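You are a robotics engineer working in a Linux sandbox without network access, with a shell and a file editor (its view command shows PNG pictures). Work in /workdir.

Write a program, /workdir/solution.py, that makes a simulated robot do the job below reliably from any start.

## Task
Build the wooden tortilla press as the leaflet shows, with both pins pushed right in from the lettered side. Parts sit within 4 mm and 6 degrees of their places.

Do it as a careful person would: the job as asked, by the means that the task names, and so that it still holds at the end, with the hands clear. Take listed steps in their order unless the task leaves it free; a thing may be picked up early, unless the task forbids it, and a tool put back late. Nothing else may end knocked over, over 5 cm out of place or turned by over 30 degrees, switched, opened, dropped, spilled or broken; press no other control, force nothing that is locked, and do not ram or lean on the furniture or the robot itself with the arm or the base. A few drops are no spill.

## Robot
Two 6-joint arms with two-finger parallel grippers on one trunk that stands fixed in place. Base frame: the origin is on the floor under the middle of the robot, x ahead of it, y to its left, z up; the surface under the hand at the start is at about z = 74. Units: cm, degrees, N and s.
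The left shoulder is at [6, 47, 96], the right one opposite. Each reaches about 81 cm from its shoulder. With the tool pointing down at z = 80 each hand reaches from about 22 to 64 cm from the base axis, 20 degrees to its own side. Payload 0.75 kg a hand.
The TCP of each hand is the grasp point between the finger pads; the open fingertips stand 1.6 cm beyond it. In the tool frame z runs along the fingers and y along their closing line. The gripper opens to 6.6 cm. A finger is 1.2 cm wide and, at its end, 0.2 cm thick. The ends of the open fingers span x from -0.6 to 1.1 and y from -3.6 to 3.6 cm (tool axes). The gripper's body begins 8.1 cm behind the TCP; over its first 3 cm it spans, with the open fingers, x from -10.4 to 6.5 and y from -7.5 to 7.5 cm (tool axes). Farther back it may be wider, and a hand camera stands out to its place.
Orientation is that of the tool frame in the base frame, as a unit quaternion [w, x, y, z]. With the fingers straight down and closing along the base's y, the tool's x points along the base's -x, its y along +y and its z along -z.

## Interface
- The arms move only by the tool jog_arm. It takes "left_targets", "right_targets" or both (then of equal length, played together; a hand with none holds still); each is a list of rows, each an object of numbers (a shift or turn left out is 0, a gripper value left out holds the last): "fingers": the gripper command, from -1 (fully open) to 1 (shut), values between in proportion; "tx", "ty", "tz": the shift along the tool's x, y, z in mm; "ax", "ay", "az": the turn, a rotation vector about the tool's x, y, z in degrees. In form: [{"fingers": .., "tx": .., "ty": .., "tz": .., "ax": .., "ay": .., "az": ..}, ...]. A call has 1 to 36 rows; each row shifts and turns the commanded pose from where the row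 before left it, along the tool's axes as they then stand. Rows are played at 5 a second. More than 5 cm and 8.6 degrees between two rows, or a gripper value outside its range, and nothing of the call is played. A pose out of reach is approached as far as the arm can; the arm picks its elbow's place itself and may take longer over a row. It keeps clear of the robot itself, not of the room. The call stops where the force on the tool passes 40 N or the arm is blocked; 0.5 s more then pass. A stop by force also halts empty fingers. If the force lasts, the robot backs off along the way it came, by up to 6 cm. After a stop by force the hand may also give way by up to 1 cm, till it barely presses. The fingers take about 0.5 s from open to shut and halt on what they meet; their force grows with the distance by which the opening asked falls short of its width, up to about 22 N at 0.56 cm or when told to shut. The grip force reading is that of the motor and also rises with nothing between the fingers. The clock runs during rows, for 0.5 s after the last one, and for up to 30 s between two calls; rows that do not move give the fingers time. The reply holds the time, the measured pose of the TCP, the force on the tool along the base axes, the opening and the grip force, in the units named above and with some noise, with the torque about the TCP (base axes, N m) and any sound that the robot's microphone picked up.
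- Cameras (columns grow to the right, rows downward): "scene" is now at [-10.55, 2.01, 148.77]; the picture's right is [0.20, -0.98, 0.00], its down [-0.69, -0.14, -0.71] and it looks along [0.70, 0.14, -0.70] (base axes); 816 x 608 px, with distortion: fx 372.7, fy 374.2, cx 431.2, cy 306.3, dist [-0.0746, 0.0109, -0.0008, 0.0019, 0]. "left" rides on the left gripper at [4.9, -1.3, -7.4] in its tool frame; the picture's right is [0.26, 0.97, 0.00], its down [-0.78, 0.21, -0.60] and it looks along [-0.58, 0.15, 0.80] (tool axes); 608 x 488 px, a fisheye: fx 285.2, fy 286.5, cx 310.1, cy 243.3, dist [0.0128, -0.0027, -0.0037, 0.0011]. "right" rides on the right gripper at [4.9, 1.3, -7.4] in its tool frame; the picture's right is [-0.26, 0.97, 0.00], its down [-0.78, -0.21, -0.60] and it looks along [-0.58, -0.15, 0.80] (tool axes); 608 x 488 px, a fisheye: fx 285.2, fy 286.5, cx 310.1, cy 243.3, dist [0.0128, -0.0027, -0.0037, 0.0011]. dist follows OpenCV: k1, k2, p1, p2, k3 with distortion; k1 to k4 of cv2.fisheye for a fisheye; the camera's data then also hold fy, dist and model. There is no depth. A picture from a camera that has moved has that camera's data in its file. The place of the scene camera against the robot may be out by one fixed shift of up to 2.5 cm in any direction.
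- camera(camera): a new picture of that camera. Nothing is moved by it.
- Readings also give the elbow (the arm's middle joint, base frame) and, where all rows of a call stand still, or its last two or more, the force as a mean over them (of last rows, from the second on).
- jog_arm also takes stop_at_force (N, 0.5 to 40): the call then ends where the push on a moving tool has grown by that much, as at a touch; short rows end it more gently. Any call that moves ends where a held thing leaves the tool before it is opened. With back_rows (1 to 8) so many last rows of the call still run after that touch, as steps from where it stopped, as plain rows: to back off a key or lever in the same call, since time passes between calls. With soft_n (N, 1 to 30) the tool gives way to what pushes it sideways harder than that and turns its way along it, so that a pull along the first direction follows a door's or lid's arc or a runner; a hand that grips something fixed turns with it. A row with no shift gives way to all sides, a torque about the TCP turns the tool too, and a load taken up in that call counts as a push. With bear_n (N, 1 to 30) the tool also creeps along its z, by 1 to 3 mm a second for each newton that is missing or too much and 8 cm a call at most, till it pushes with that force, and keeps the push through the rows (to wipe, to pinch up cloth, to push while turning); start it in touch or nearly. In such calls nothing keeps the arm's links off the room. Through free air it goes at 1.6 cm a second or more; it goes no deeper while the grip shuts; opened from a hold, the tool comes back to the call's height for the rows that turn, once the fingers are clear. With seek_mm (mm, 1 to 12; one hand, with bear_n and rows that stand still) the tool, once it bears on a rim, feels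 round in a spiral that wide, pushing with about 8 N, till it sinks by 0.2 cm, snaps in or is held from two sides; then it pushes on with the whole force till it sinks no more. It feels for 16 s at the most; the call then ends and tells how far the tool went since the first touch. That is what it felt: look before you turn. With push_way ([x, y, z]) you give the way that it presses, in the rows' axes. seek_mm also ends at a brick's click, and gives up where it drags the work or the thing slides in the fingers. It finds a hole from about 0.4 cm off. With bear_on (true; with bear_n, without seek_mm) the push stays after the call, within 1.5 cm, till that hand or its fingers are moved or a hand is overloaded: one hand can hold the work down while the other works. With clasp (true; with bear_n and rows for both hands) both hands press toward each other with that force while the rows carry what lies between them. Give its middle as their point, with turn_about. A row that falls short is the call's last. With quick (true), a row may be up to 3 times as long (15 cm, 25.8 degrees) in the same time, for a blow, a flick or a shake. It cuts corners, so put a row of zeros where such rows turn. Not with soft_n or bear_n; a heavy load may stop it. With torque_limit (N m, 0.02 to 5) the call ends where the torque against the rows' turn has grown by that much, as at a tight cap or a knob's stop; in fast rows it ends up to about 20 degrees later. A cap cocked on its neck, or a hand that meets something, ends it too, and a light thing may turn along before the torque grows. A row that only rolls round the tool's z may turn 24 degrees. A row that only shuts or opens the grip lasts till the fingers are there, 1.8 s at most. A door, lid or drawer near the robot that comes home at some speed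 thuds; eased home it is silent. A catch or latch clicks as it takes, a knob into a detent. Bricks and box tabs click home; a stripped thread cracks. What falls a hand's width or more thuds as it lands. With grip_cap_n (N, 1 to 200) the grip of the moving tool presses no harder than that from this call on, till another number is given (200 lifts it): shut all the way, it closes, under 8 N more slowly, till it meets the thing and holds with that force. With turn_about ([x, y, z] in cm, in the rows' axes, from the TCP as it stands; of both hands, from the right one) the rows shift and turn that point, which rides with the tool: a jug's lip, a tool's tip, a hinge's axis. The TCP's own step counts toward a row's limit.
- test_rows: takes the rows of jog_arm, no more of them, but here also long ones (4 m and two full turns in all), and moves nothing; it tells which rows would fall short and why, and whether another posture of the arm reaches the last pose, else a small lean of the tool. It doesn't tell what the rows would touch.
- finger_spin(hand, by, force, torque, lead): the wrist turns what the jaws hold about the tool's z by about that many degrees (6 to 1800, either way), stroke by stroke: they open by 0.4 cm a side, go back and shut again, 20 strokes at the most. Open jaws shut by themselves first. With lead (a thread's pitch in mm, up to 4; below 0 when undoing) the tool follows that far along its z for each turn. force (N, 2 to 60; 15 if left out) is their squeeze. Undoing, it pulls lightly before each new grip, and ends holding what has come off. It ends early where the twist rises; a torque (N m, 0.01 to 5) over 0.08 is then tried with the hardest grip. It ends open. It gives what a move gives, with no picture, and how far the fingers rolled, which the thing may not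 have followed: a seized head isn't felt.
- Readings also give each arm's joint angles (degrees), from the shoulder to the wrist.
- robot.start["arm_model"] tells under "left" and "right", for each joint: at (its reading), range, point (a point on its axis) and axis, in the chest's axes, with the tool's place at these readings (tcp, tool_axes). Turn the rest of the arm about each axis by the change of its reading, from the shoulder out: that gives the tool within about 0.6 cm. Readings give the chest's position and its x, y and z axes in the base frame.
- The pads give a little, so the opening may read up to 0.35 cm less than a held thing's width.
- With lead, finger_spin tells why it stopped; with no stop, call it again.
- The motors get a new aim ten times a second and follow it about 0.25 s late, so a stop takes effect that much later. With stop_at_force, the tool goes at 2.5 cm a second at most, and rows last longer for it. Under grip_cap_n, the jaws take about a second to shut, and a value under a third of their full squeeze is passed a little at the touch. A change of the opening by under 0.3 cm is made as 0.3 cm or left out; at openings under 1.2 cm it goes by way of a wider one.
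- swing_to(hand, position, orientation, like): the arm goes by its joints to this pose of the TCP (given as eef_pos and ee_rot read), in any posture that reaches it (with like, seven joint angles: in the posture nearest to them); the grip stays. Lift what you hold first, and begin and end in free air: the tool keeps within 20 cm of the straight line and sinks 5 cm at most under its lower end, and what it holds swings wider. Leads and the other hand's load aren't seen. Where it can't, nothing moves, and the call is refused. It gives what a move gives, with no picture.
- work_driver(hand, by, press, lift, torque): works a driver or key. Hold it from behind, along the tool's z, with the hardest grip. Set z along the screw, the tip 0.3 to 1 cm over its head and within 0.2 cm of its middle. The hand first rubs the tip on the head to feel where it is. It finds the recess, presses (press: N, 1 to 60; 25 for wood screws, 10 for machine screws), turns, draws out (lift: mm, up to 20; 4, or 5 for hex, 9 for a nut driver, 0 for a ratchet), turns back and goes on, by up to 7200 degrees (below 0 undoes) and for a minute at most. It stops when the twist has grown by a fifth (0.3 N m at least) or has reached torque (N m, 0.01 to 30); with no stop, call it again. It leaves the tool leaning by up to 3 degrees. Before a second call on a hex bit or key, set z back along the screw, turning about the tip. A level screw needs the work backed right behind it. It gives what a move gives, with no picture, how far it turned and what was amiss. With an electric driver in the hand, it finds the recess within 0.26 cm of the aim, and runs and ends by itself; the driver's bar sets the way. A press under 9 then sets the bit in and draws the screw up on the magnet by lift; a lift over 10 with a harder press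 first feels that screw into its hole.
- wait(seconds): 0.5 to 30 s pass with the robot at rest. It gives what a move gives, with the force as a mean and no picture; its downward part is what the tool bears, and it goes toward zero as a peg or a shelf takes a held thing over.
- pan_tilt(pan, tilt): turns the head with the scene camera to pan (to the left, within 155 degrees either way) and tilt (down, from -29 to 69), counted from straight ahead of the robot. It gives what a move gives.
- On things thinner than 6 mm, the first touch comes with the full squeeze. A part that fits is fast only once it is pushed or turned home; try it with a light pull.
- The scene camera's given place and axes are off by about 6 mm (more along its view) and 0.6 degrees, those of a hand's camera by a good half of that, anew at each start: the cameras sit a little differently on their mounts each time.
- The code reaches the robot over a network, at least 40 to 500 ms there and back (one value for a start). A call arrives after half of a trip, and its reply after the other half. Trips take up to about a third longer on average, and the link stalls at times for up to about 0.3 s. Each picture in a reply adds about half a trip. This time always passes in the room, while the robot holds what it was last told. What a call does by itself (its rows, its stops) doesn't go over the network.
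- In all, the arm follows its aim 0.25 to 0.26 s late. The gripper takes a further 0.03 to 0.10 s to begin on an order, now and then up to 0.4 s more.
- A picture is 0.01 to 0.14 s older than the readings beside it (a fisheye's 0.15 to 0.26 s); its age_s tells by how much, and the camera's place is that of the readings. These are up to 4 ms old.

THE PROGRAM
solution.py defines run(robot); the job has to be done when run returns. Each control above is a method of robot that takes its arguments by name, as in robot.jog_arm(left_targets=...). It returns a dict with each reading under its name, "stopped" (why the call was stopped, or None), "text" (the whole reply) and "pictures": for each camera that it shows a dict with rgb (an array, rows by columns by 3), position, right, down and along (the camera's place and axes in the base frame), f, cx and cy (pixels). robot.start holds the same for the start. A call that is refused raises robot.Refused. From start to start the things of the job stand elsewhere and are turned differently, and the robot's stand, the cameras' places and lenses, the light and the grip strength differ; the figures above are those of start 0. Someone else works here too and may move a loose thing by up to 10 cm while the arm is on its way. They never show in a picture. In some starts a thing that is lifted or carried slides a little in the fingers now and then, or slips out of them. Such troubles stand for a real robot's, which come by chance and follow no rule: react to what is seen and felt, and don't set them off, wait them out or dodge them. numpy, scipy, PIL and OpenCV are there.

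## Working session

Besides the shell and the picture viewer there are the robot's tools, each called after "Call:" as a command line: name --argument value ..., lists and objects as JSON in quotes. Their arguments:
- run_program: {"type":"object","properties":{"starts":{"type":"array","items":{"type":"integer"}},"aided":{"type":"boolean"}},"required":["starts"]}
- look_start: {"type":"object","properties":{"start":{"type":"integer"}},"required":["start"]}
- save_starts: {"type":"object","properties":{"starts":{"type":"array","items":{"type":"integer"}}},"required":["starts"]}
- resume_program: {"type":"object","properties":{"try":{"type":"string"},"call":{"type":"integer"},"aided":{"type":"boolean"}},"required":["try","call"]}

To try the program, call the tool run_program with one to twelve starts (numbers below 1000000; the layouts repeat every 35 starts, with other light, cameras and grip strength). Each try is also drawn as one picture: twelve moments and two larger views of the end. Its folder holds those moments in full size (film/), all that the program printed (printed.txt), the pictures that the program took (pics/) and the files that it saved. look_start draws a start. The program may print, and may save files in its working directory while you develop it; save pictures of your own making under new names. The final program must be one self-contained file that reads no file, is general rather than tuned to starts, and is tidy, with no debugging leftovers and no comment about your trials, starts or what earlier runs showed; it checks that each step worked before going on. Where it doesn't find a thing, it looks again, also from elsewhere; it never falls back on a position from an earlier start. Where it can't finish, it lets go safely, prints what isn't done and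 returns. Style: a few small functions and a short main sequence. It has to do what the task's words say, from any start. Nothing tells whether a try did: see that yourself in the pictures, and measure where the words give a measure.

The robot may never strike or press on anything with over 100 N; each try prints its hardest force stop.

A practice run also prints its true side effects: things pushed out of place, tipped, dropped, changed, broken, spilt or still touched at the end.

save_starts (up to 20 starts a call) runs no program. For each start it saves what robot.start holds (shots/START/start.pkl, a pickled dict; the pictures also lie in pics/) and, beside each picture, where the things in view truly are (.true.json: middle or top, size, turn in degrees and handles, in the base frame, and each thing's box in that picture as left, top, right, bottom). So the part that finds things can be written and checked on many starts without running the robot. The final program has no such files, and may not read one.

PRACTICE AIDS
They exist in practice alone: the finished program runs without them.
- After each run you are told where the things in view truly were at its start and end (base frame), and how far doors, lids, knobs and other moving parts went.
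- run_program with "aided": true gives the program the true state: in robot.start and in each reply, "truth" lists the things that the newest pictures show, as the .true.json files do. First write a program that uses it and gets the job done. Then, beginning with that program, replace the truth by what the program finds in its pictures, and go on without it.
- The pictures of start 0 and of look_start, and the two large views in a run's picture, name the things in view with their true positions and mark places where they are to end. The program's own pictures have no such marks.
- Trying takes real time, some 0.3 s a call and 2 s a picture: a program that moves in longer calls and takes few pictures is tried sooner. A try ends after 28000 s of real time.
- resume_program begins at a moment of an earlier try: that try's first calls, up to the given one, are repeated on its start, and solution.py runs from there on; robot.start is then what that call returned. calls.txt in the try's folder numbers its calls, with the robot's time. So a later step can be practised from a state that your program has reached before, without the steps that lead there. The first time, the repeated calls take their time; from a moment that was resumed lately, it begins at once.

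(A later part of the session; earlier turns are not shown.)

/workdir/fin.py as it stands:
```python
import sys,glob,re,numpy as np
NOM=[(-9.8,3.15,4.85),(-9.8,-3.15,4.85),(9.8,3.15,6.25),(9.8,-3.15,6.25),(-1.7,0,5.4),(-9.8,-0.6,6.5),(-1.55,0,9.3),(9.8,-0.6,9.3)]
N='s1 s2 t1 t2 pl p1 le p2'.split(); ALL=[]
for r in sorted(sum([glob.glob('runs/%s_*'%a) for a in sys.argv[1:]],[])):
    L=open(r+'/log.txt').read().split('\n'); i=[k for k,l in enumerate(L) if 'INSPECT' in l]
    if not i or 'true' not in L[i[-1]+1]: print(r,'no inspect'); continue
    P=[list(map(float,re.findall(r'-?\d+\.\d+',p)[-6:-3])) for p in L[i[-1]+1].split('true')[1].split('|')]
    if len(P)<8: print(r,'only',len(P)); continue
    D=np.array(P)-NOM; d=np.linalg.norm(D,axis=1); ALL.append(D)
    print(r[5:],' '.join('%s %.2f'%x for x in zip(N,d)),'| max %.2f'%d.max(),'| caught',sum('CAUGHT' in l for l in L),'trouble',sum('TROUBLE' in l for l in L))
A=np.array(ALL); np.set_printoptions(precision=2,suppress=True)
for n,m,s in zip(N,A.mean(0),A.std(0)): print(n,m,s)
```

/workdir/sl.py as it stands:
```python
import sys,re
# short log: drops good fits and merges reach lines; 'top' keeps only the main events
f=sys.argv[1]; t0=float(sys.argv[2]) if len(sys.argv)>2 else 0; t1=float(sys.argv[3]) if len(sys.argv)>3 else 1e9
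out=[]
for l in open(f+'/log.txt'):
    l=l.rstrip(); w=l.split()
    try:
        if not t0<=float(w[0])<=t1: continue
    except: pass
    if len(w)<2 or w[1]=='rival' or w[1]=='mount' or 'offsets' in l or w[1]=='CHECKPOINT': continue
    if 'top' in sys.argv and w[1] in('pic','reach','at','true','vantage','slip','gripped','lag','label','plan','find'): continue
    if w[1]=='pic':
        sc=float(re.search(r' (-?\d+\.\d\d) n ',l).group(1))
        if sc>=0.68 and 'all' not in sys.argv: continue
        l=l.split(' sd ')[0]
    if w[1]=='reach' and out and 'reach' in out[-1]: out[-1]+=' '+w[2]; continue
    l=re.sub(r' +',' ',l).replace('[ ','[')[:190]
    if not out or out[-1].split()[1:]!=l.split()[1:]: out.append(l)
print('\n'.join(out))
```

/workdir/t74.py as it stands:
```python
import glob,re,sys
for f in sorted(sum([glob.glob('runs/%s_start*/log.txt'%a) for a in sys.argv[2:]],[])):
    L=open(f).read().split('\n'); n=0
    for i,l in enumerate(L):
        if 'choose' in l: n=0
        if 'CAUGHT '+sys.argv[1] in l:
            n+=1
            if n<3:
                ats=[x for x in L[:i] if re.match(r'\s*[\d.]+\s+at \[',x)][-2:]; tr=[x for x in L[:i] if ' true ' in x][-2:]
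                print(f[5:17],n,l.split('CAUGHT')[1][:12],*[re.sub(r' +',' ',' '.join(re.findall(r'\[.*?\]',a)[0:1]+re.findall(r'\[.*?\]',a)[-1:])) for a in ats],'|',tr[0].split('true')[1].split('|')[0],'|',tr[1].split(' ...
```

```bash
cd /workdir && cp -r src src_034; python3 fin.py 034; python3 t74.py pin 034 | cut -c1-230; python3 sl.py runs/034_start140 0 700 top | cut -c1-170
```

```text
034_start139 s1 0.08 s2 0.09 t1 0.29 t2 0.08 pl 0.09 p1 0.17 le 0.19 p2 0.15 | max 0.29 | caught 4 trouble 0
034_start140 s1 0.12 s2 0.08 t1 0.32 t2 0.10 pl 0.18 p1 0.14 le 0.27 p2 0.05 | max 0.32 | caught 6 trouble 4
034_start141 s1 0.06 s2 0.08 t1 0.25 t2 0.06 pl 0.09 p1 0.13 le 0.17 p2 0.07 | max 0.25 | caught 0 trouble 0
034_start142 s1 0.20 s2 0.14 t1 0.19 t2 0.09 pl 0.11 p1 0.09 le 0.11 p2 0.10 | max 0.20 | caught 2 trouble 1
034_start143 s1 0.10 s2 0.08 t1 0.17 t2 0.06 pl 0.08 p1 0.16 le 0.06 p2 0.10 | max 0.17 | caught 0 trouble 0
034_start144 s1 0.07 s2 0.05 t1 0.16 t2 0.20 pl 0.08 p1 0.11 le 0.22 p2 0.20 | max 0.22 | caught 11 trouble 1
034_start145 s1 0.15 s2 0.14 t1 0.10 t2 0.15 pl 0.12 p1 0.15 le 0.11 p2 0.08 | max 0.15 | caught 2 trouble 0
034_start146 s1 0.16 s2 0.12 t1 0.20 t2 0.05 pl 0.10 p1 0.16 le 0.06 p2 0.08 | max 0.20 | caught 0 trouble 0
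034_start147 s1 0.08 s2 0.05 t1 0.22 t2 0.12 pl 0.15 p1 0.14 le 0.17 p2 0.10 | max 0.22 | caught 0 trouble 0
034_start148 s1 0.13 s2 0.07 t1 0.29 t2 0.19 pl 0.16 p1 0.12 le 0.12 p2 0.12 | max 0.29 | caught 3 trouble 1
034_start149 s1 0.12 s2 0.12 t1 0.07 t2 0.07 pl 0.22 p1 0.24 le 0.11 p2 0.10 | max 0.24 | caught 1 trouble 0
034_start168 s1 0.07 s2 0.08 t1 0.28 t2 0.18 pl 0.20 p1 0.13 le 0.12 p2 0.18 | max 0.28 | caught 2 trouble 0
s1 [-0.06  0.03 -0.01] [0.05 0.07 0.05]
s2 [-0.02  0.02 -0.05] [0.05 0.06 0.  ]
t1 [0.03 0.19 0.05] [0.05 0.08 0.  ]
t2 [ 0.05  0.02 -0.05] [0.06 0.08 0.  ]
pl [-0.02  0.09  0.  ] [0.09 0.05 0.  ]
p1 [-0.05  0.02 -0.09] [0.08 0.07 0.03]
le [0.02 0.03 0.  ] [0.07 0.13 0.  ]
p2 [ 0.05  0.01 -0.01] [0.09 0.05 0.03]
034_start139 1  pin 2 8.30 [ 0.04 -9.88 0.04] [-0. -1. 1.] [-0.04 -8.89 0.05] [-3. -7. 1.] |  pi 9.87 -10.41 9.20 (e -0.06 -0.03 0.13) y0 t90  |  pi 9.74 -9.21 9.20 (e  ta 9.77 -3.09 6.30 (e
034_start139 2  pin 2 8.30 [-0.02 -9.9 -0.02] [0. 2. 3.] [ 0.12 -8.89 0.05] [-5. -7. 1.] |  pi 9.85 -10.31 9.20 (e -0.05 -0.05 0.08) y0 t90  |  pi 9.93 -9.17 9.30 (e  ta 9.87 -3.07 6.30 (e
034_start142 1  pin 2 8.30 [ 0.04 -9.81 -0.01] [-3. -4. 1.] [-0.07 -8.88 0.06] [-6. -8. 1.] |  pi 9.71 -10.36 9.20 (e 0.11 -0.06 0.13) y-1 t90  |  pi 9.66 -9.15 9.20 (e  ta 9.71 -3.01 6.30 (e
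034_start144 1  pin 2 6 [ 0.02 -7.28 0.13] [ 3. 8. -2.] [-0.04 -6.45 0.02] [0. 3. 1.] |  pi 9.93 -7.92 9.30 (e -0.05 0.10 0.12) y-1 t91  |  pi 9.97 -7.06 9.20 (e  ta 9.97 -3.17 6.20 (e
034_start144 2  pin 2 6 [ 0.03 -7.07 0.02] [-3. -9. 2.] [ 0.04 -6.65 0.15] [ 3. 12. -4.] |  pi 9.97 -7.70 9.20 (e -0.02 0.12 0.06) y0 t91  |  pi 10.10 -7.13 9.40 (  ta 10.03 -3.05 6.30 (
034_start148 1  pin 1 6 [-0.11 -7.4 -0.04] [ -6. -10. 2.] [-0.23 -6.51 -0.04] [ -8. -12. 2.] |  pi -9.79 -8.06 6.40 (e -0.10 -0.02 0.07) y0 t91  |  pi -9.86 -7.16 6.40 (  sh -9.82 -3.16 4.80 (
 0.0 left mount 0.90 [-0.12 0.19 0.2 -0.04 -0. 0.02]
 0.0 right mount 0.87 [-0.03 -0.23 -0.06 0.05 -0.01 -0.05]
 66.3 onward 10.94
 66.3 hop tall post left 0.34 inf [41.26 6.02] [29.26 22.02] [-0.4 0. 9. 0. -0. 180. ]
 85.8 TROUBLE the tall post lies otherwise than it seemed
 91.0 onward 11.25
 91.0 hop tall post left 0.42 inf [42. 5.44] [30. 21.44] [-0. -0.4 9. -0. -0. -90. ]
 141.2 onward 7.66
 141.2 drag base left [-10.2 0. 3.2 0. -0. 0. ] [53.03 17.23 -78.82] [41.03 11.23 -108.82] 7
 160.7 TROUBLE the base lies otherwise than it seemed
 165.0 onward 7.77
 165.0 drag base left [-10.2 0. 3.2 0. -0. 0. ] [53.08 17.25 -78.91] [41.08 11.25 -108.91] 8
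 182.3 TROUBLE the base lies otherwise than it seemed
 186.7 onward 5.55
 186.7 hop tall post left 3.29 inf [28.92 21.96] [28.92 37.96] [0.4 0. 8.97 0. 5. 0. ]
 232.1 onward 5.59
 232.1 hop short post left 0.06 inf [52.74 33.45] [56.74 37.45] [0.4 0. 6.2 0. -0. 0. ]
 280.7 onward 5.64
 280.7 drag base left [-10.2 0. 3.2 0. -0. 0. ] [54.33 17.45 -80.51] [38.33 3.45 -95.51] 13
 322.6 dragged [-0.16 0.03 -0. -0. -0.01 0.76]
 327.4 choose short post 1 0.00 left [56.63 37.39 74. ] [0.4 0. 6.2 0. -0. 0. ] [-9.4 3.15 7.4 0. -0. 0. ]
 368.2 SEATED short post 1 [-0.1 -0.01 0.04] [0.4 -0.2 3.2] base [38.3 3.64 -94.86]
 372.8 choose short post 2 0.00 left [32.17 29.86 74. ] [-0.4 0. 6.2 0. -0. 180. ] [-9.4 -3.15 7.4 0. -0. 0. ]
 410.6 SEATED short post 2 [-0.1 -0.11 0.02] [0.5 -0.5 3. ] base [38.61 3.46 -95.67]
 415.5 choose tall post 1 0.00 right [30.45 -13.91 74. ] [0.4 0. 9. 0. -0. 0. ] [9.4 3.15 10.2 0. -0. 180. ]
 453.6 SEATED tall post 1 [-0.05 -0.02 -0.01] [-0.2 -0.1 0.3] base [38.63 3.29 -95.95]
 458.7 choose tall post 2 3.03 left [28.61 38.07 74. ] [0.23 0. 8.67 0. 55. 0. ] [9.57 -3.15 9.87 -83.11 0. 159.66]
 497.2 CAUGHT tall post 2 2.80
 504.1 edge in -1
 516.5 CAUGHT tall post 2 0.80
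 539.1 TROUBLE tall post 2 sticks
 557.3 choose tall post 2 0.00 right [29.41 -13.4 74. ] [0.4 0. 9. 0. -0. 0. ] [9.4 -3.15 10.2 0. -0. 180. ]
 593.0 SEATED tall post 2 [-0.05 -0. -0.01] [-0. 0.1 0.4] base [38.49 3.39 -95.95]
 598.2 choose plate 0.27 left [44.78 49.98 73.99] [-1.08 0. 4.16 -31.26 0. 177.27] [-1.08 0. 6.96 -31.26 0. 177.27]
 661.4 CAUGHT plate 2.50
 667.2 edge in -1
 689.7 SEATED plate [-0.02 0.11 -0.01] [0. 0. 0.1] base [38.47 3.24 -96. ]
```

```bash
cd /workdir && ls && wc -l src/*.py && ls tmp | head -50
```

```text
__pycache__
build.py
cal4.pkl
calib.py
ck.py
ckload.py
dbg.py
e1.py
e2.py
e3.py
ed.py
err8.pkl
exp_cal.py
fin.py
kin.py
lay.py
lib0.py
m.sh
mont.py
off
off.sh
pics
runs
shots
sl.py
solution.py
src
src_018
src_021
src_023pre
src_024
src_026
src_032
src_034
start0
t1.py
t10.py
t11.py
t12.py
t13.py
t14.py
t15.py
t16.py
t17.py
t18.py
t19.py
t2.py
t20.py
t21.py
t22.py
t3.py
t30.py
t31.py
t32.py
t33.py
t34.py
t35.py
t36.py
t37.py
t38.py
t39.py
t4.py
t40.py
t41.py
t42.py
t5.py
t50.py
t51.py
t52.py
t53.py
t54.py
t55.py
t56.py
t57.py
t58.py
t59.py
t6.py
t60.py
t61.py
t62.py
t63.py
t64.py
t65.py
t66.py
t67.py
t68.py
t69.py
t7.py
t70.py
t71.py
t72.py
t73.py
t74.py
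t8.py
t9.py
tmp
top.py
v
vis.py
  223 src/a_geom.py
  143 src/b_vision.py
  154 src/c_world.py
  248 src/d_arm.py
  157 src/e_survey.py
  422 src/f_plan.py
  564 src/g_job.py
 1911 total
027_1.pkl
028_1.pkl
029_1.pkl
030_1.pkl
032_1.pkl
034_1.pkl
036_1.pkl
038_1.pkl
040_1.pkl
all2.txt
all3.txt
all4.txt
all5.txt
ck
d
label.pkl
layouts.pkl
log.txt
n1.txt
n2.txt
p1.txt
p2.txt
src_016
sv
t22_all.txt
t22_rand.txt
t54rows.pkl
v.jpg
v1.jpg
```

```bash
cd /workdir && cat src/g_job.py
```

```text
# ---------------------------------------------------------------- looking

def check(view, thing, enough=0.7):
    """Measures a thing on the table; it is lost if it isn't near its place. If it showed faintly, less will do next."""
    world, doubts = view.world, [lying(0.1, 0.4), lying(1, 4), lying(1, 40)][:2 + ("post" in thing.kind)]
    doubts += [ANYHOW] * thing.dropped
    shows = view.measure(thing, *doubts, enough=min(enough, 0.57) if thing.faint else enough)
    thing.lost, thing.faint = not shows or mistaken(view, thing, thing.pose()), not shows and thing.misses == 0
    if thing is world.base and not thing.lost:
        world.lettered = np.clip(world.lettered + lettering(view), -1.5, 1.5)


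def see(view, thing, enough=0.7):
    if thing.carrier:
        return see_press([view])
    check(view, thing, enough)
    if thing.lost:
        raise Trouble(f"the {thing.kind} is not where it was")


def see_held(view, arm):
    """Measures the load in the hand, which may have slid; False if it should show well but doesn't."""
    freedom = (1, 0.2, 1, 1, 1, 0.2) if arm.load.kind == "pin" else np.ones(6)
    still, shifted, slid = np.multiply(freedom, [(0.04, 0.02, 0.04, 0.2, 0.5, 0.2), (0.5, 0.1, 0.5, 2, 8, 2),
                                                 (1, 0.1, 1.5, 2, 8, 2)])
    if view.edges_seen(arm.load).mean() > 0.4:
        return view.measure(arm.load, still, shifted, enough=0.62) or view.measure(arm.load, slid)
    view.measure(arm.load, still, enough=0.62)
    return True


def see_press(views):
    """Measures the base and the parts in it, beginning with what shows best; gives those that it saw."""
    base, seen = views[0].world.base, []
    shifts, slide = (lying(0.07, 0.3), lying(1, 4), lying(3, 12)), (0, 1.5, 0, 0, 0, 0)
    sights = [(view.edges_seen(t).sum(), view, t) for view in views for t in (base, *view.world.seated())]
    sights.sort(key=lambda sight: -sight[0])
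    for edges, view, thing in sights:
        doubts = () if seen else shifts[:3 if edges > 80 else 1]
        if edges > 25 and (view.measure(thing, *doubts, enough=0.65, moved=base)
                           or thing.kind == "pin" and view.measure(thing, slide, enough=0.75)):
            seen.append(thing)
    if not seen and sights[0][0] > 80:
        base.lost = True
        raise Trouble("the base is not where it was")
    return seen


def go_and_see(arm, points, azimuth, busy=()):
    """Takes the camera to where it sees these points, if there is such a place."""
    T = vantage(arm, points, azimuth, busy)
    dbg.log("vantage", arm.name, T if T is None else six(T @ DOWN))  #D
    if T is not None:
        arm.grip(OPEN)
        arm.travel(T)
    return T is not None


def views_round(world, points, azimuths):
    """Views of some points on the base, from each hand in turn."""
    for arm in world.arms:
        arm.other().park()
        for azimuth in azimuths:
            if go_and_see(arm, put(world.base.pose(), points), azimuth * arm.side):
                yield arm.look()


def views_of_table(world):
    """Views from the head, then from the hands."""
    yield world.look(0)
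    for arm, azimuth in itertools.product(world.arms, (180, 90)):
        for y in 10, 35:
            if go_and_see(arm, grid([32, 52], arm.side * (y + np.array([-10, 10])), [TABLE + 9]), arm.side * azimuth):
                yield arm.look()
        arm.park()
    yield from map(world.look, (25, -25))


def take_stock(view, enough):
    """Checks the things on the table that are in view, and searches for those that are lost."""
    world = view.world
    for thing in world.known():
        if thing.carrier is None and thing.kind != "leaflet" and view.edges_seen(thing).mean() > 0.45:
            check(view, thing, 0.65)
    for thing in world.things:
        if thing.lost:
            for other in world.known():
                view.picture.blank(other.shape, inv(view.eye()) @ other.pose())
            find(view, thing, enough)


def survey(world):
    """Makes sure where all things are."""
    for enough in 0.8, 0.65:
        for view in views_of_table(world):
            take_stock(view, enough)
            if not any(thing.lost for thing in world.things):
                return
    raise Trouble("can't find: " + ", ".join(thing.kind for thing in world.things if thing.lost))


def seek_stray(world, seat):
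    """Searches the table for a part that keeps failing to show in its seat; if it is there, the seat is empty."""
    stray, seat.part.misses = Thing(world.belief, seat.kind), 0
    stray.drop(seat.part.pose())
    world.things.append(stray)
    try:
        survey(world)
    finally:
        world.things.remove(stray if stray.lost else seat.part)
        seat.part = seat.part if stray.lost else None


def get_bearings(world):
    """Each hand looks at the base from three sides, which tells the errors of its arm and the lettered side."""
    for view in views_round(world, grid([-11, 0, 11], [-8.7, 8.7], [1.5, 3]), (180, 130, 70)):
        see(view, world.base)
        for thing in world.known():
            if thing.kind not in ("base", "leaflet") and view.edges_seen(thing).mean() > 0.7:
                check(view, thing)
    world.site = world.base.pose()


def inspect(world):
    """Measures anew how all the parts sit in the press."""
    for part in world.seated():
        part.loosen(PLAY[part.kind])
    for view in views_round(world, grid([-12, 12], [-6.7, 4.5], [4, 9]), (170, 100)):
        see_press([view])
    world.inspected = True
    dbg.inspected(world)  #D


# ---------------------------------------------------------------- handling

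def take_hold(arm, thing, grasp):
    width, planned = width_in(grasp, thing.kind), thing.pose()
    arm.other().park()
    arm.grip(OPEN)
    arm.travel(raised(planned @ grasp, 6))
    see(arm.look(), thing)
    change = six(inv(planned) @ thing.pose())
    if norm(change[:3]) > 1.5 or norm(change[3:]) > 12:
        raise Trouble(f"the {thing.kind} lies otherwise than it seemed")
    arm.slide(raised(thing.pose() @ grasp, 3.5))
    see(arm.look(), thing, 0.62)
    arm.grip(width + (1.4 if thing.kind == "base" else 2))
    arm.reach(raised(thing.pose() @ grasp, 3.2), 0.2)
    arm.reach(thing.pose() @ grasp, 0.15, tries=3)
    arm.grip(0)
    dbg.log("gripped", thing.kind, arm.opening, width)  #D
    if not width - 0.5 < arm.opening < width + 0.3:
        raise Trouble(f"the fingers missed the {thing.kind}")


def pick(arm, thing, grasp):
    take_hold(arm, thing, grasp)
    arm.origin = thing.pose() @ squaring(grasp)
    thing.settle(arm.origin, (0.2, 0.15, 0.2, 1, 2, 1.5), arm, (0, 0, 0))
    arm.bear(thing)
    arm.slide(raised(arm.pose(), 3.5), speed=1.2)
    if not see_held(arm.look(), arm):
        raise Trouble(f"the {thing.kind} is not in the hand as it should be")
    if norm(arm.belief.x[thing.block][:3]) > 1.3:
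        set_down(arm, arm.origin)
        raise Trouble(f"the {thing.kind} slid in the fingers")


def release(arm):
    arm.grip(min(arm.opening + 1.2, OPEN))
    arm.slide(raised(arm.pose(), 4.5), speed=1.2)


def let_go(arm, T, doubt, carrier=None):
    """Stops bearing and pushing, opens and withdraws; the thing is expected to stay at T."""
    arm.load.settle(T, doubt, carrier)
    arm.bear(None)
    arm.slide(arm.pose(), free=False)
    release(arm)


def carry_to(arm, T):
    """The tool pose that puts the held thing at T."""
    return T @ inv(arm.load.pose()) @ arm.pose()


def set_down(arm, spot):
    """Lowers the load onto a spot; where the hand does not get down, the load stands already."""
    thing = arm.load
    arm.travel(carry_to(arm, raised(spot, 2.5)))
    see_held(arm.look(), arm)
    arm.reach(carry_to(arm, raised(spot, 1)), 0.2, tries=3)
    if thing.pose()[2, 3] < spot[2, 3] + 1.6:
        arm.slide(carry_to(arm, raised(spot, -0.2)), speed=0.4, free=False)
    let_go(arm, spot, lying(0.3, 2))
    check(arm.look(), thing)


def hop(world, thing, keep_out=(), limit=np.inf):
    """Lifts a small part to a better spot, if there is one that costs less than the limit."""
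    cost, arm, grasp, spot = plan_hop(world, thing, keep_out)
    if cost < limit:
        dbg.log("hop", thing.kind, arm.name, cost, limit, thing.pose()[:2, 3], spot[:2, 3], six(grasp @ DOWN))  #D
        pick(arm, thing, grasp)
        set_down(arm, spot)
    elif limit == np.inf:
        nudge(world, thing)
        raise Trouble(f"the {thing.kind} could not be lifted where it lay")
    return cost < limit


def haul(arm, thing, grasp, poses):
    """Slides a thing that the hand holds through these poses; False if it doesn't follow."""
    arm.slide(*raised(poses @ grasp, 0.15), free=False)
    thing.settle(flat(arm.pose() @ inv(grasp)), lying(0.4, 4), pivot=(*arm.pose()[:2, 3], TABLE))
    see(arm.look(), thing, 0.6)
    slip = six(inv(thing.pose() @ grasp) @ arm.pose())
    dbg.log("  slip", slip, six(inv(poses[-1]) @ thing.pose()))  #D
    return norm(slip[:3]) < 1.5 and norm(slip[3:]) < 12


def drag(arm, thing, grasp, route):
    """Slides a thing along a route, a stretch at a time, and at last by as much as it lags behind."""
    take_hold(arm, thing, grasp)
    steps = six(inv(route[:-1]) @ route[1:])
    route = np.vstack([route[1:-1] @ pose6((steps[1:] - steps[:-1]) / 4), route[-1:]])
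    if all(haul(arm, thing, grasp, route[start:start + 4]) for start in range(0, len(route), 4)):
        haul(arm, thing, grasp, route[-1:] @ inv(thing.pose()) @ route[-1])
    arm.slide(thing.pose() @ grasp, free=False)
    release(arm)
    thing.settle(flat(thing.pose()), lying(0.5, 2))
    see(arm.look(), thing)
    dbg.log("  dragged", six(inv(route[-1]) @ thing.pose()))  #D


def shove(thing, arm, first, last, rise=0.0):
    """Pushes a thing with shut fingers, in short rising taps so that it can right itself in between."""
    reference = thing.carrier or thing
    before = reference.pose()
    arm.other().park()
    arm.grip(OPEN)
    arm.travel(raised(first, 5))
    see(arm.look(), thing)
    arm.grip(0)
    first, last = reference.pose() @ inv(before) @ np.array([first, last])
    arm.reach(raised(first, 2), 0.2)
    arm.reach(first, 0.15, tries=2, free=False)
    taps, back = between(first, last), pose(0.7 * unit((first - last)[:3, 3]) - (0, 0, rise))
    for start, end in zip([first, *back @ taps], taps):
        arm.slide(start, end, speed=0.5, free=False)
        dbg.tapped(arm, end, thing)  #D
    arm.slide(back @ last, raised(back @ last, 5), free=False)
    arm.grip(OPEN)


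def rake(world, thing):
    """Pulls the plate or the lever nearer, if it can't be gripped where it lies."""
    plan = thing.kind in DRAGS and plan_rake(world, thing)
    if not plan:
        raise Trouble(f"the {thing.kind} is out of reach")
    arm, first, last = plan
    dbg.log("rake", thing.kind)  #D
    shove(thing, arm, first, last)
    thing.settle(pose(0.4 * (last - first)[:3, 3]) @ thing.pose(), lying(2, 15))
    see(arm.look(), thing)


def nudge(world, thing):
    """Shoves a thing into the open if it can; either way, the thing is then searched for anew."""
    if plan := plan_nudge(world, thing):
        dbg.log("nudge", thing.kind, plan[0].name, plan[1][:3, 3], plan[2][:3, 3])  #D
        shove(thing, *plan, rise=0.5 * (thing.kind == "lever"))
        thing.drop(pose(0.7 * (plan[2] - plan[1])[:3, 3]) @ thing.pose())
    else:
        thing.lost, thing.misses = True, 100


def make_room(world, room, *without):
    """Moves one of the lighter parts that stand in these clouds of points; False if none does."""
    for thing in sorted(world.loose(), key=lambda t: world.RANK[t.kind]):
        top = TABLE + thing.shape.top + 1.5
        low = [points[points[:, 2] < top] for points in room if points[:, 2].min() < top]
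        movable = thing not in without and thing not in world.obstacles(without[0])
        if movable and covers(thing.pose(), footprint(thing), low, 1.25):
            return (relocate if thing.slides() else hop)(world, thing, low)
    return False


def relocate(world, thing, keep_out=()):
    """Makes one move toward the spot that suits a big part best; False if no drag helps."""
    plan = plan_drag(world, thing, keep_out)
    if not plan:
        return False
    arm, grasp, route = plan
    if not make_room(world, [*put(route, thing.shape.corners), *put(route @ grasp, hand_points(5))], thing):
        dbg.log("drag", thing.kind, arm.name, six(grasp @ DOWN), *[np.r_[T[:2, 3], heading(T)] for T in route[[0, -1]]], len(route))  #D
        drag(arm, thing, grasp, route)
    return True


def withdraw(world):
    """Puts back what a hand still holds and parks both hands, the idle one first."""
    for arm in sorted(world.arms, key=lambda a: (a.load is not None, a.time)):
        if arm.holds():
            spot = plan_hop(world, arm.load)[3] if "post" in arm.load.kind or arm.load.dropped else None
            set_down(arm, arm.origin if spot is None else spot)
        if arm.load:
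            arm.load.drop(arm.load.pose())
            arm.bear(None)
        if arm.shut:
            release(arm)
        arm.park()


# ---------------------------------------------------------------- putting a part in

class Insertion:
    """A held part on its way into its seat. Distances count from home along the way out."""
    NOSES = {"plate": [HOLES["plate"], (8, 0, 0)], "lever": [HOLES["lever"]], "pin": [(9.3, 0, 0)]}
    NUDGES = np.array([(0, 0, 0), (0.2, 0, 0), (-0.2, 0, 0), (0, 0, 0.2), (0, 0, -0.2), (0.35, 0, 0), (-0.35, 0, 0)])
    RISES = np.outer([0, -1.5, 1.5, -3, -1.5, 3, 0], (0, 0, 1))
    STAYS_FROM = {"short post": 1.9, "tall post": 1.9, "plate": 0.8, "lever": 0.8, "pin": 6.7}

    def __init__(self, arm, seat, tool, grasp):
        self.arm, self.seat, self.base = arm, seat, arm.world.base
        self.planned, self.home, self.goal = tool, tool, tool @ inv(grasp) @ squaring(grasp)
        self.noses, self.nudge = np.array(self.NOSES.get(seat.kind, [(0, 0, 0.8)])), np.zeros(3)
        self.lift, self.watched = 0.05 * ("post" in seat.kind), False

    def target(self, distance):
        """Where the part should be at this distance, in line with the holes that it meets as they stand."""
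        offset = sum(seat.offset(HOLES[seat.kind]) for seat in self.seat.meets[:2]) * np.array([0.5, 0.5, 0])
        return self.base.pose() @ pose(distance * self.seat.out + offset + (0, 0, self.lift)) @ self.goal

    def miss(self):
        """How far the part still is from home, and how far its nose is beside its way."""
        off = (put(self.arm.load.pose(), self.noses) - put(self.target(0), self.noses)) @ self.base.pose()[:3, :3]
        return (off @ self.seat.out).max(), norm(np.cross(off[0], self.seat.out))

    def needed(self):
        """The tool's pose on the base that puts the part home, as the part is held now."""
        return inv(self.base.pose()) @ carry_to(self.arm, self.target(0))

    def shift(self, distance, aside=0.0):
        return pose(distance * self.seat.out + self.nudge + (0, aside, 0))

    def call_watcher(self):
        """Brings the other hand's camera to where it sees the part meet the posts."""
        arm, gate = self.arm, self.seat.gates[0]
        busy = [carry_to(arm, self.target(distance)) for distance in (0, gate / 2, gate + 3)]
        posts = [seat.part for seat in self.seat.meets if "post" in seat.kind]
        tops = [put(post.pose(), grid([-1.7, 1.7], [-1.2, 1.2], [post.shape.top - 1])) for post in posts]
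        noses = put(self.target(gate), self.noses[0] + grid(*[[-2.1, 2.1]] * 3))
        azimuth = heading(self.base.pose()) + (-50 if arm.side > 0 else 210)
        self.watched = go_and_see(arm.other(), np.vstack([*tops, noses]), azimuth, [*busy, raised(busy[0], 4.5)])

    def views(self):
        return [arm.look() for arm in (self.arm, self.arm.other())[:1 + self.watched]]

    def look(self):
        """Measures the press and the part. The hand sees a pin end-on, so the watcher judges that one."""
        views, pin = self.views(), self.seat.kind == "pin"
        see_press(views)
        if not any(see_held(view, self.arm) for view in (views[::-1] if pin else views[:1])):
            raise Trouble(f"the {self.seat.kind} is not in the hand as it should be")
        if self.watched and not pin:
            views[1].measure(self.arm.load, enough=0.62)
        dbg.state(self)  #D

    def line_up(self, distance, free):
        """Brings the part in line with its way; from then on the hand keeps to that line."""
        for attempt in range(5):
            ahead, beside = self.miss()
            if norm(six(inv(self.planned) @ self.needed())[3:]) > 15:
                raise Trouble(f"the {self.seat.kind} has turned in the fingers")
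            if beside < 0.07 + 0.02 * attempt and distance - 0.2 < ahead < distance + 0.6:
                break
            nose = put(inv(self.arm.pose()) @ self.arm.load.pose(), self.noses)[0]
            T = carry_to(self.arm, self.target(np.clip(ahead, distance, distance + 0.2)))
            self.arm.reach(T, 0.09, nose, 4, free)
            self.look()
        self.home = self.needed()

    def move(self, *shifts):
        """Takes the hand through these shifts from home, and tells how far out the part then is."""
        self.arm.slide(*(self.base.pose() @ shift @ self.home for shift in shifts), speed=0.5, free=False)
        for seat in self.seat.meets:
            seat.part.jog()
        self.look()
        return self.miss()[0]

    def push(self, distance):
        """Moves the part on to this distance in short steps; where it catches, backs off and gives False."""
        ahead = self.miss()[0]
        steps = np.linspace(ahead, distance, int(abs(ahead - distance) / 1.7) + 2)
        if all(self.move(self.shift(a), self.shift(b)) < b + 0.45 for a, b in zip(steps, steps[1:])):
            return True
        dbg.log("  CAUGHT", self.seat.name, distance)  #D
        self.move(self.shift(self.miss()[0] + 0.7))
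        self.home = pose((self.needed() - self.home)[:3, 3] * abs(self.seat.out)) @ self.home
        return False

    def edge_in(self, gate, side):
        """Leads one edge of the canted part into a narrow gap, presses it to that side and straightens it."""
        edge = pose(put(self.goal, self.noses)[0] - 1.5 * self.seat.out + (0, 1.8 * side, 0))
        cant = edge @ pose(turn=13 * np.cross(self.seat.out, (0, side, 0))) @ inv(edge)
        steps = [self.shift(gate + d, side * aside) @ cant for d, aside in ((0.4, -0.3), (-0.45, -0.3), (-0.45, 0.2))]
        dbg.log("  edge in", side)  #D
        self.move(*steps, self.shift(gate - 0.55, 0.2 * side))

    def pass_gate(self, gate):
        """Moves the part into an opening, in another way each time that it catches."""
        first, narrow = gate == self.seat.gates[0], self.seat.kind != "pin" and gate < 5
        for attempt, self.nudge in enumerate(self.lift * self.RISES if narrow else self.NUDGES):
            if first or self.seat.kind == "plate":
                self.line_up(gate + 0.4, first)
            if narrow and attempt % 3:
                self.edge_in(gate, (-1) ** attempt)
            if self.push(gate - 1):
                return
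        raise Trouble(f"{self.seat.name} does not go in")

    def push_home(self):
        """Goes the rest of the way; a post ends at the outer wall of its slot, which leaves most room between."""
        for self.nudge in self.lift * self.RISES[[0, 3, 2]]:
            if self.push(0.8):
                break
        else:
            raise Trouble(f"{self.seat.name} sticks")
        for beyond in 0.1, 0.25, 0.4, 0.6:
            if self.move(self.shift(-beyond)) < 0.12:
                break
        if self.lift:
            self.move(self.shift(-beyond, 0.05 * self.seat.at[1, 3]))

    def leave(self):
        """Lets go of the part in its seat, and sees how it sits."""
        seat, part, self.lift = self.seat, self.arm.load, 0
        ahead = 0 if seat.kind in DRAGS else max(self.miss()[0], 0)
        seat.part, seat.pushes_left = part, 8 if seat.kind == "pin" else 4
        let_go(self.arm, self.target(ahead), np.multiply(PLAY[part.kind], 1 + min(ahead, 3)), self.base)
        for other in seat.meets:
            other.part.jog()
        see_press(self.views())
        dbg.seated(self.arm.world, seat, self.goal)  #D

    def run(self):
        """Goes through all openings, or backs out. A pin is left half way, since it jams easily while it is held."""
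        arm, seat = self.arm, self.seat
        arm.travel(carry_to(arm, self.target(seat.gates[0] + 1.6)))
        if seat.meets:
            self.call_watcher()
        self.look()
        try:
            for gate in seat.gates:
                self.pass_gate(gate)
            if seat.kind != "pin":
                self.push_home()
        except Trouble as trouble:
            ahead, held = self.miss()[0], arm.holds()
            if ahead > (self.STAYS_FROM[seat.kind] if held else seat.gates[-1] - 0.3):
                if held:
                    arm.slide(self.base.pose() @ self.shift(seat.gates[0] + 1.5) @ self.home, speed=0.7, free=False)
                raise
            print(trouble)
            dbg.log("TROUBLE", trouble)  #D
        self.leave()


def assemble(world, seat):
    """Makes one move toward filling a seat: brings its part within reach, clears the way, or puts the part in."""
    base = world.base.pose()
    for part in [] if world.seated() else world.loose("short post") + world.loose("tall post") + world.loose("pin"):
        if hemmed_in(world, part) and hop(world, part, world.work_room(7), 9):
            return
    room = [put(base, seat.run_in())]
    thing = min(world.loose(seat.kind), key=lambda part: awkwardness(world, part, room))
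    cost, arm, grasp, tool = choose(world, thing, seat)
    if relocate(world, thing) if thing.slides() else cost > 1.5 and hop(world, thing, room, cost - 0.7):
        return
    if not np.isfinite(cost):
        return rake(world, thing)
    room.append(np.vstack([put(base @ shift @ tool, hand_points(5)) for shift in (np.eye(4), seat.outside)]))
    if not make_room(world, room, world.base, thing):
        dbg.log("choose", seat.name, cost, arm.name, thing.pose()[:3, 3], six(grasp @ DOWN), six(tool @ DOWN))  #D
        pick(arm, thing, grasp)
        Insertion(arm, seat, tool, grasp).run()


def poke(world, seat):
    """Pushes a part that isn't yet in its place, and sees how far it went. A pin's drooping head is lifted along."""
    if seat.pushes_left == 0:
        raise Trouble(f"{seat.name} does not go home")
    seat.pushes_left -= 1
    plan, before, after = plan_poke(world, seat), seat.offset(POKES[seat.kind]), after_poke(seat)
    dbg.log("poke", seat.name, seat.offset(seat.part.shape.middle), plan and (plan[0].name, six(plan[1] @ DOWN)[3:]))  #D
    if not plan:
        return
    world.inspected = False
    shove(seat.part, *plan, rise=0.085 * norm(before) * (seat.kind == "pin"))
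    for other in seat.meets:
        other.part.jog()
    seat.expect(0.35 * before + 0.65 * after, 0.35 * abs(before - after))
    if seat.part not in see_press([plan[0].look()]):
        seat.expect(before, 0.55 * abs(before - after))
        inspect(world)
    dbg.seated(world, seat, seat.at)  #D


def place_base(world):
    """Makes one move toward the best site for the empty base; False once it is there with its lettered side known."""
    if world.lettered < 0:
        world.base.anchor, world.lettered = world.base.anchor @ about("z", 180), -world.lettered
    if relocate(world, world.base):
        return True
    if world.lettered < 0.45:
        world.site = None
        raise Trouble("can't tell the lettered side")
    return False


def next_step(world):
    """Does what comes next; False if nothing is left to do."""
    survey(world)
    fallen = [thing for thing in world.loose() if thing.fallen()]
    doubted = [seat for seat in world.seats if seat.part and seat.part.misses > 40]
    seat = next((seat for seat in world.seats if seat.part is None or seat.wants_push()), None)
    if world.site is None:
        get_bearings(world)
    elif doubted:
        seek_stray(world, doubted[0])
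    elif fallen:
        hop(world, fallen[0])
    elif seat and (world.seated() or not place_base(world)):
        world.site = world.base.pose()
        (poke if seat.part else assemble)(world, seat)
    elif not seat and not world.inspected:
        inspect(world)
    else:
        return seat is not None
    return True


def run(robot):
    dbg.start(robot)  #D
    world = dbg.restore(robot) or World(robot)  #D
    #F world = World(robot)
    troubles = []
    for steps_left in range(80, -1, -1):
        try:
            withdraw(world)
            dbg.checkpoint(world)  #D
            hopeless = steps_left < 3 or len(troubles) > 15 or any(troubles.count(t) > 4 for t in troubles)
            if hopeless or not next_step(world):
                break
        except (Trouble, robot.Refused) as trouble:
            print(trouble)
            dbg.log("TROUBLE", trouble)  #D
            troubles.append(str(trouble))
    left = [seat.name for seat in world.seats if seat.part is None or seat.fault() > 1]
    print("Not done: " + ", ".join(left) if left else "The press is built.")
    dbg.finish(world)  #D
```

```bash
cd /workdir && ls runs | tail -30 && grep -n -i "trouble\|drag \|dragged\|lost\|found" runs/034_start140/log.txt | head -60
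```

```text
032_start121
032_start122
032_start123
032_start124
032_start125
032_start126
033_start127
033_start128
033_start129
033_start130
033_start131
033_start132
033_start133
033_start134
033_start135
033_start136
033_start137
033_start138
034_start139
034_start140
034_start141
034_start142
034_start143
034_start144
034_start145
034_start146
034_start147
034_start148
034_start149
034_start168
82:  85.8 TROUBLE the tall post lies otherwise than it seemed
134: 141.2 drag base left [-10.2   0.    3.2   0.   -0.    0. ] [ 53.03  17.23 -78.82] [  41.03   11.23 -108.82] 7
137: 160.7 TROUBLE the base lies otherwise than it seemed
157: 165.0 drag base left [-10.2   0.    3.2   0.   -0.    0. ] [ 53.08  17.25 -78.91] [  41.08   11.25 -108.91] 8
160: 182.3 TROUBLE the base lies otherwise than it seemed
244: 280.7 drag base left [-10.2   0.    3.2   0.   -0.    0. ] [ 54.33  17.45 -80.51] [ 38.33   3.45 -95.51] 13
263: 322.6   dragged [-0.16  0.03 -0.   -0.   -0.01  0.76]
548: 539.1 TROUBLE tall post 2 sticks
1000: 856.7 drag lever right [10.38  0.    1.86  0.   20.    0.  ] [ 71.28 -20.91 175.63] [ 57.28 -26.91 160.63] 8
1015: 895.7   dragged [ 0.11 -0.03  0.   -0.   -0.    0.11]
```

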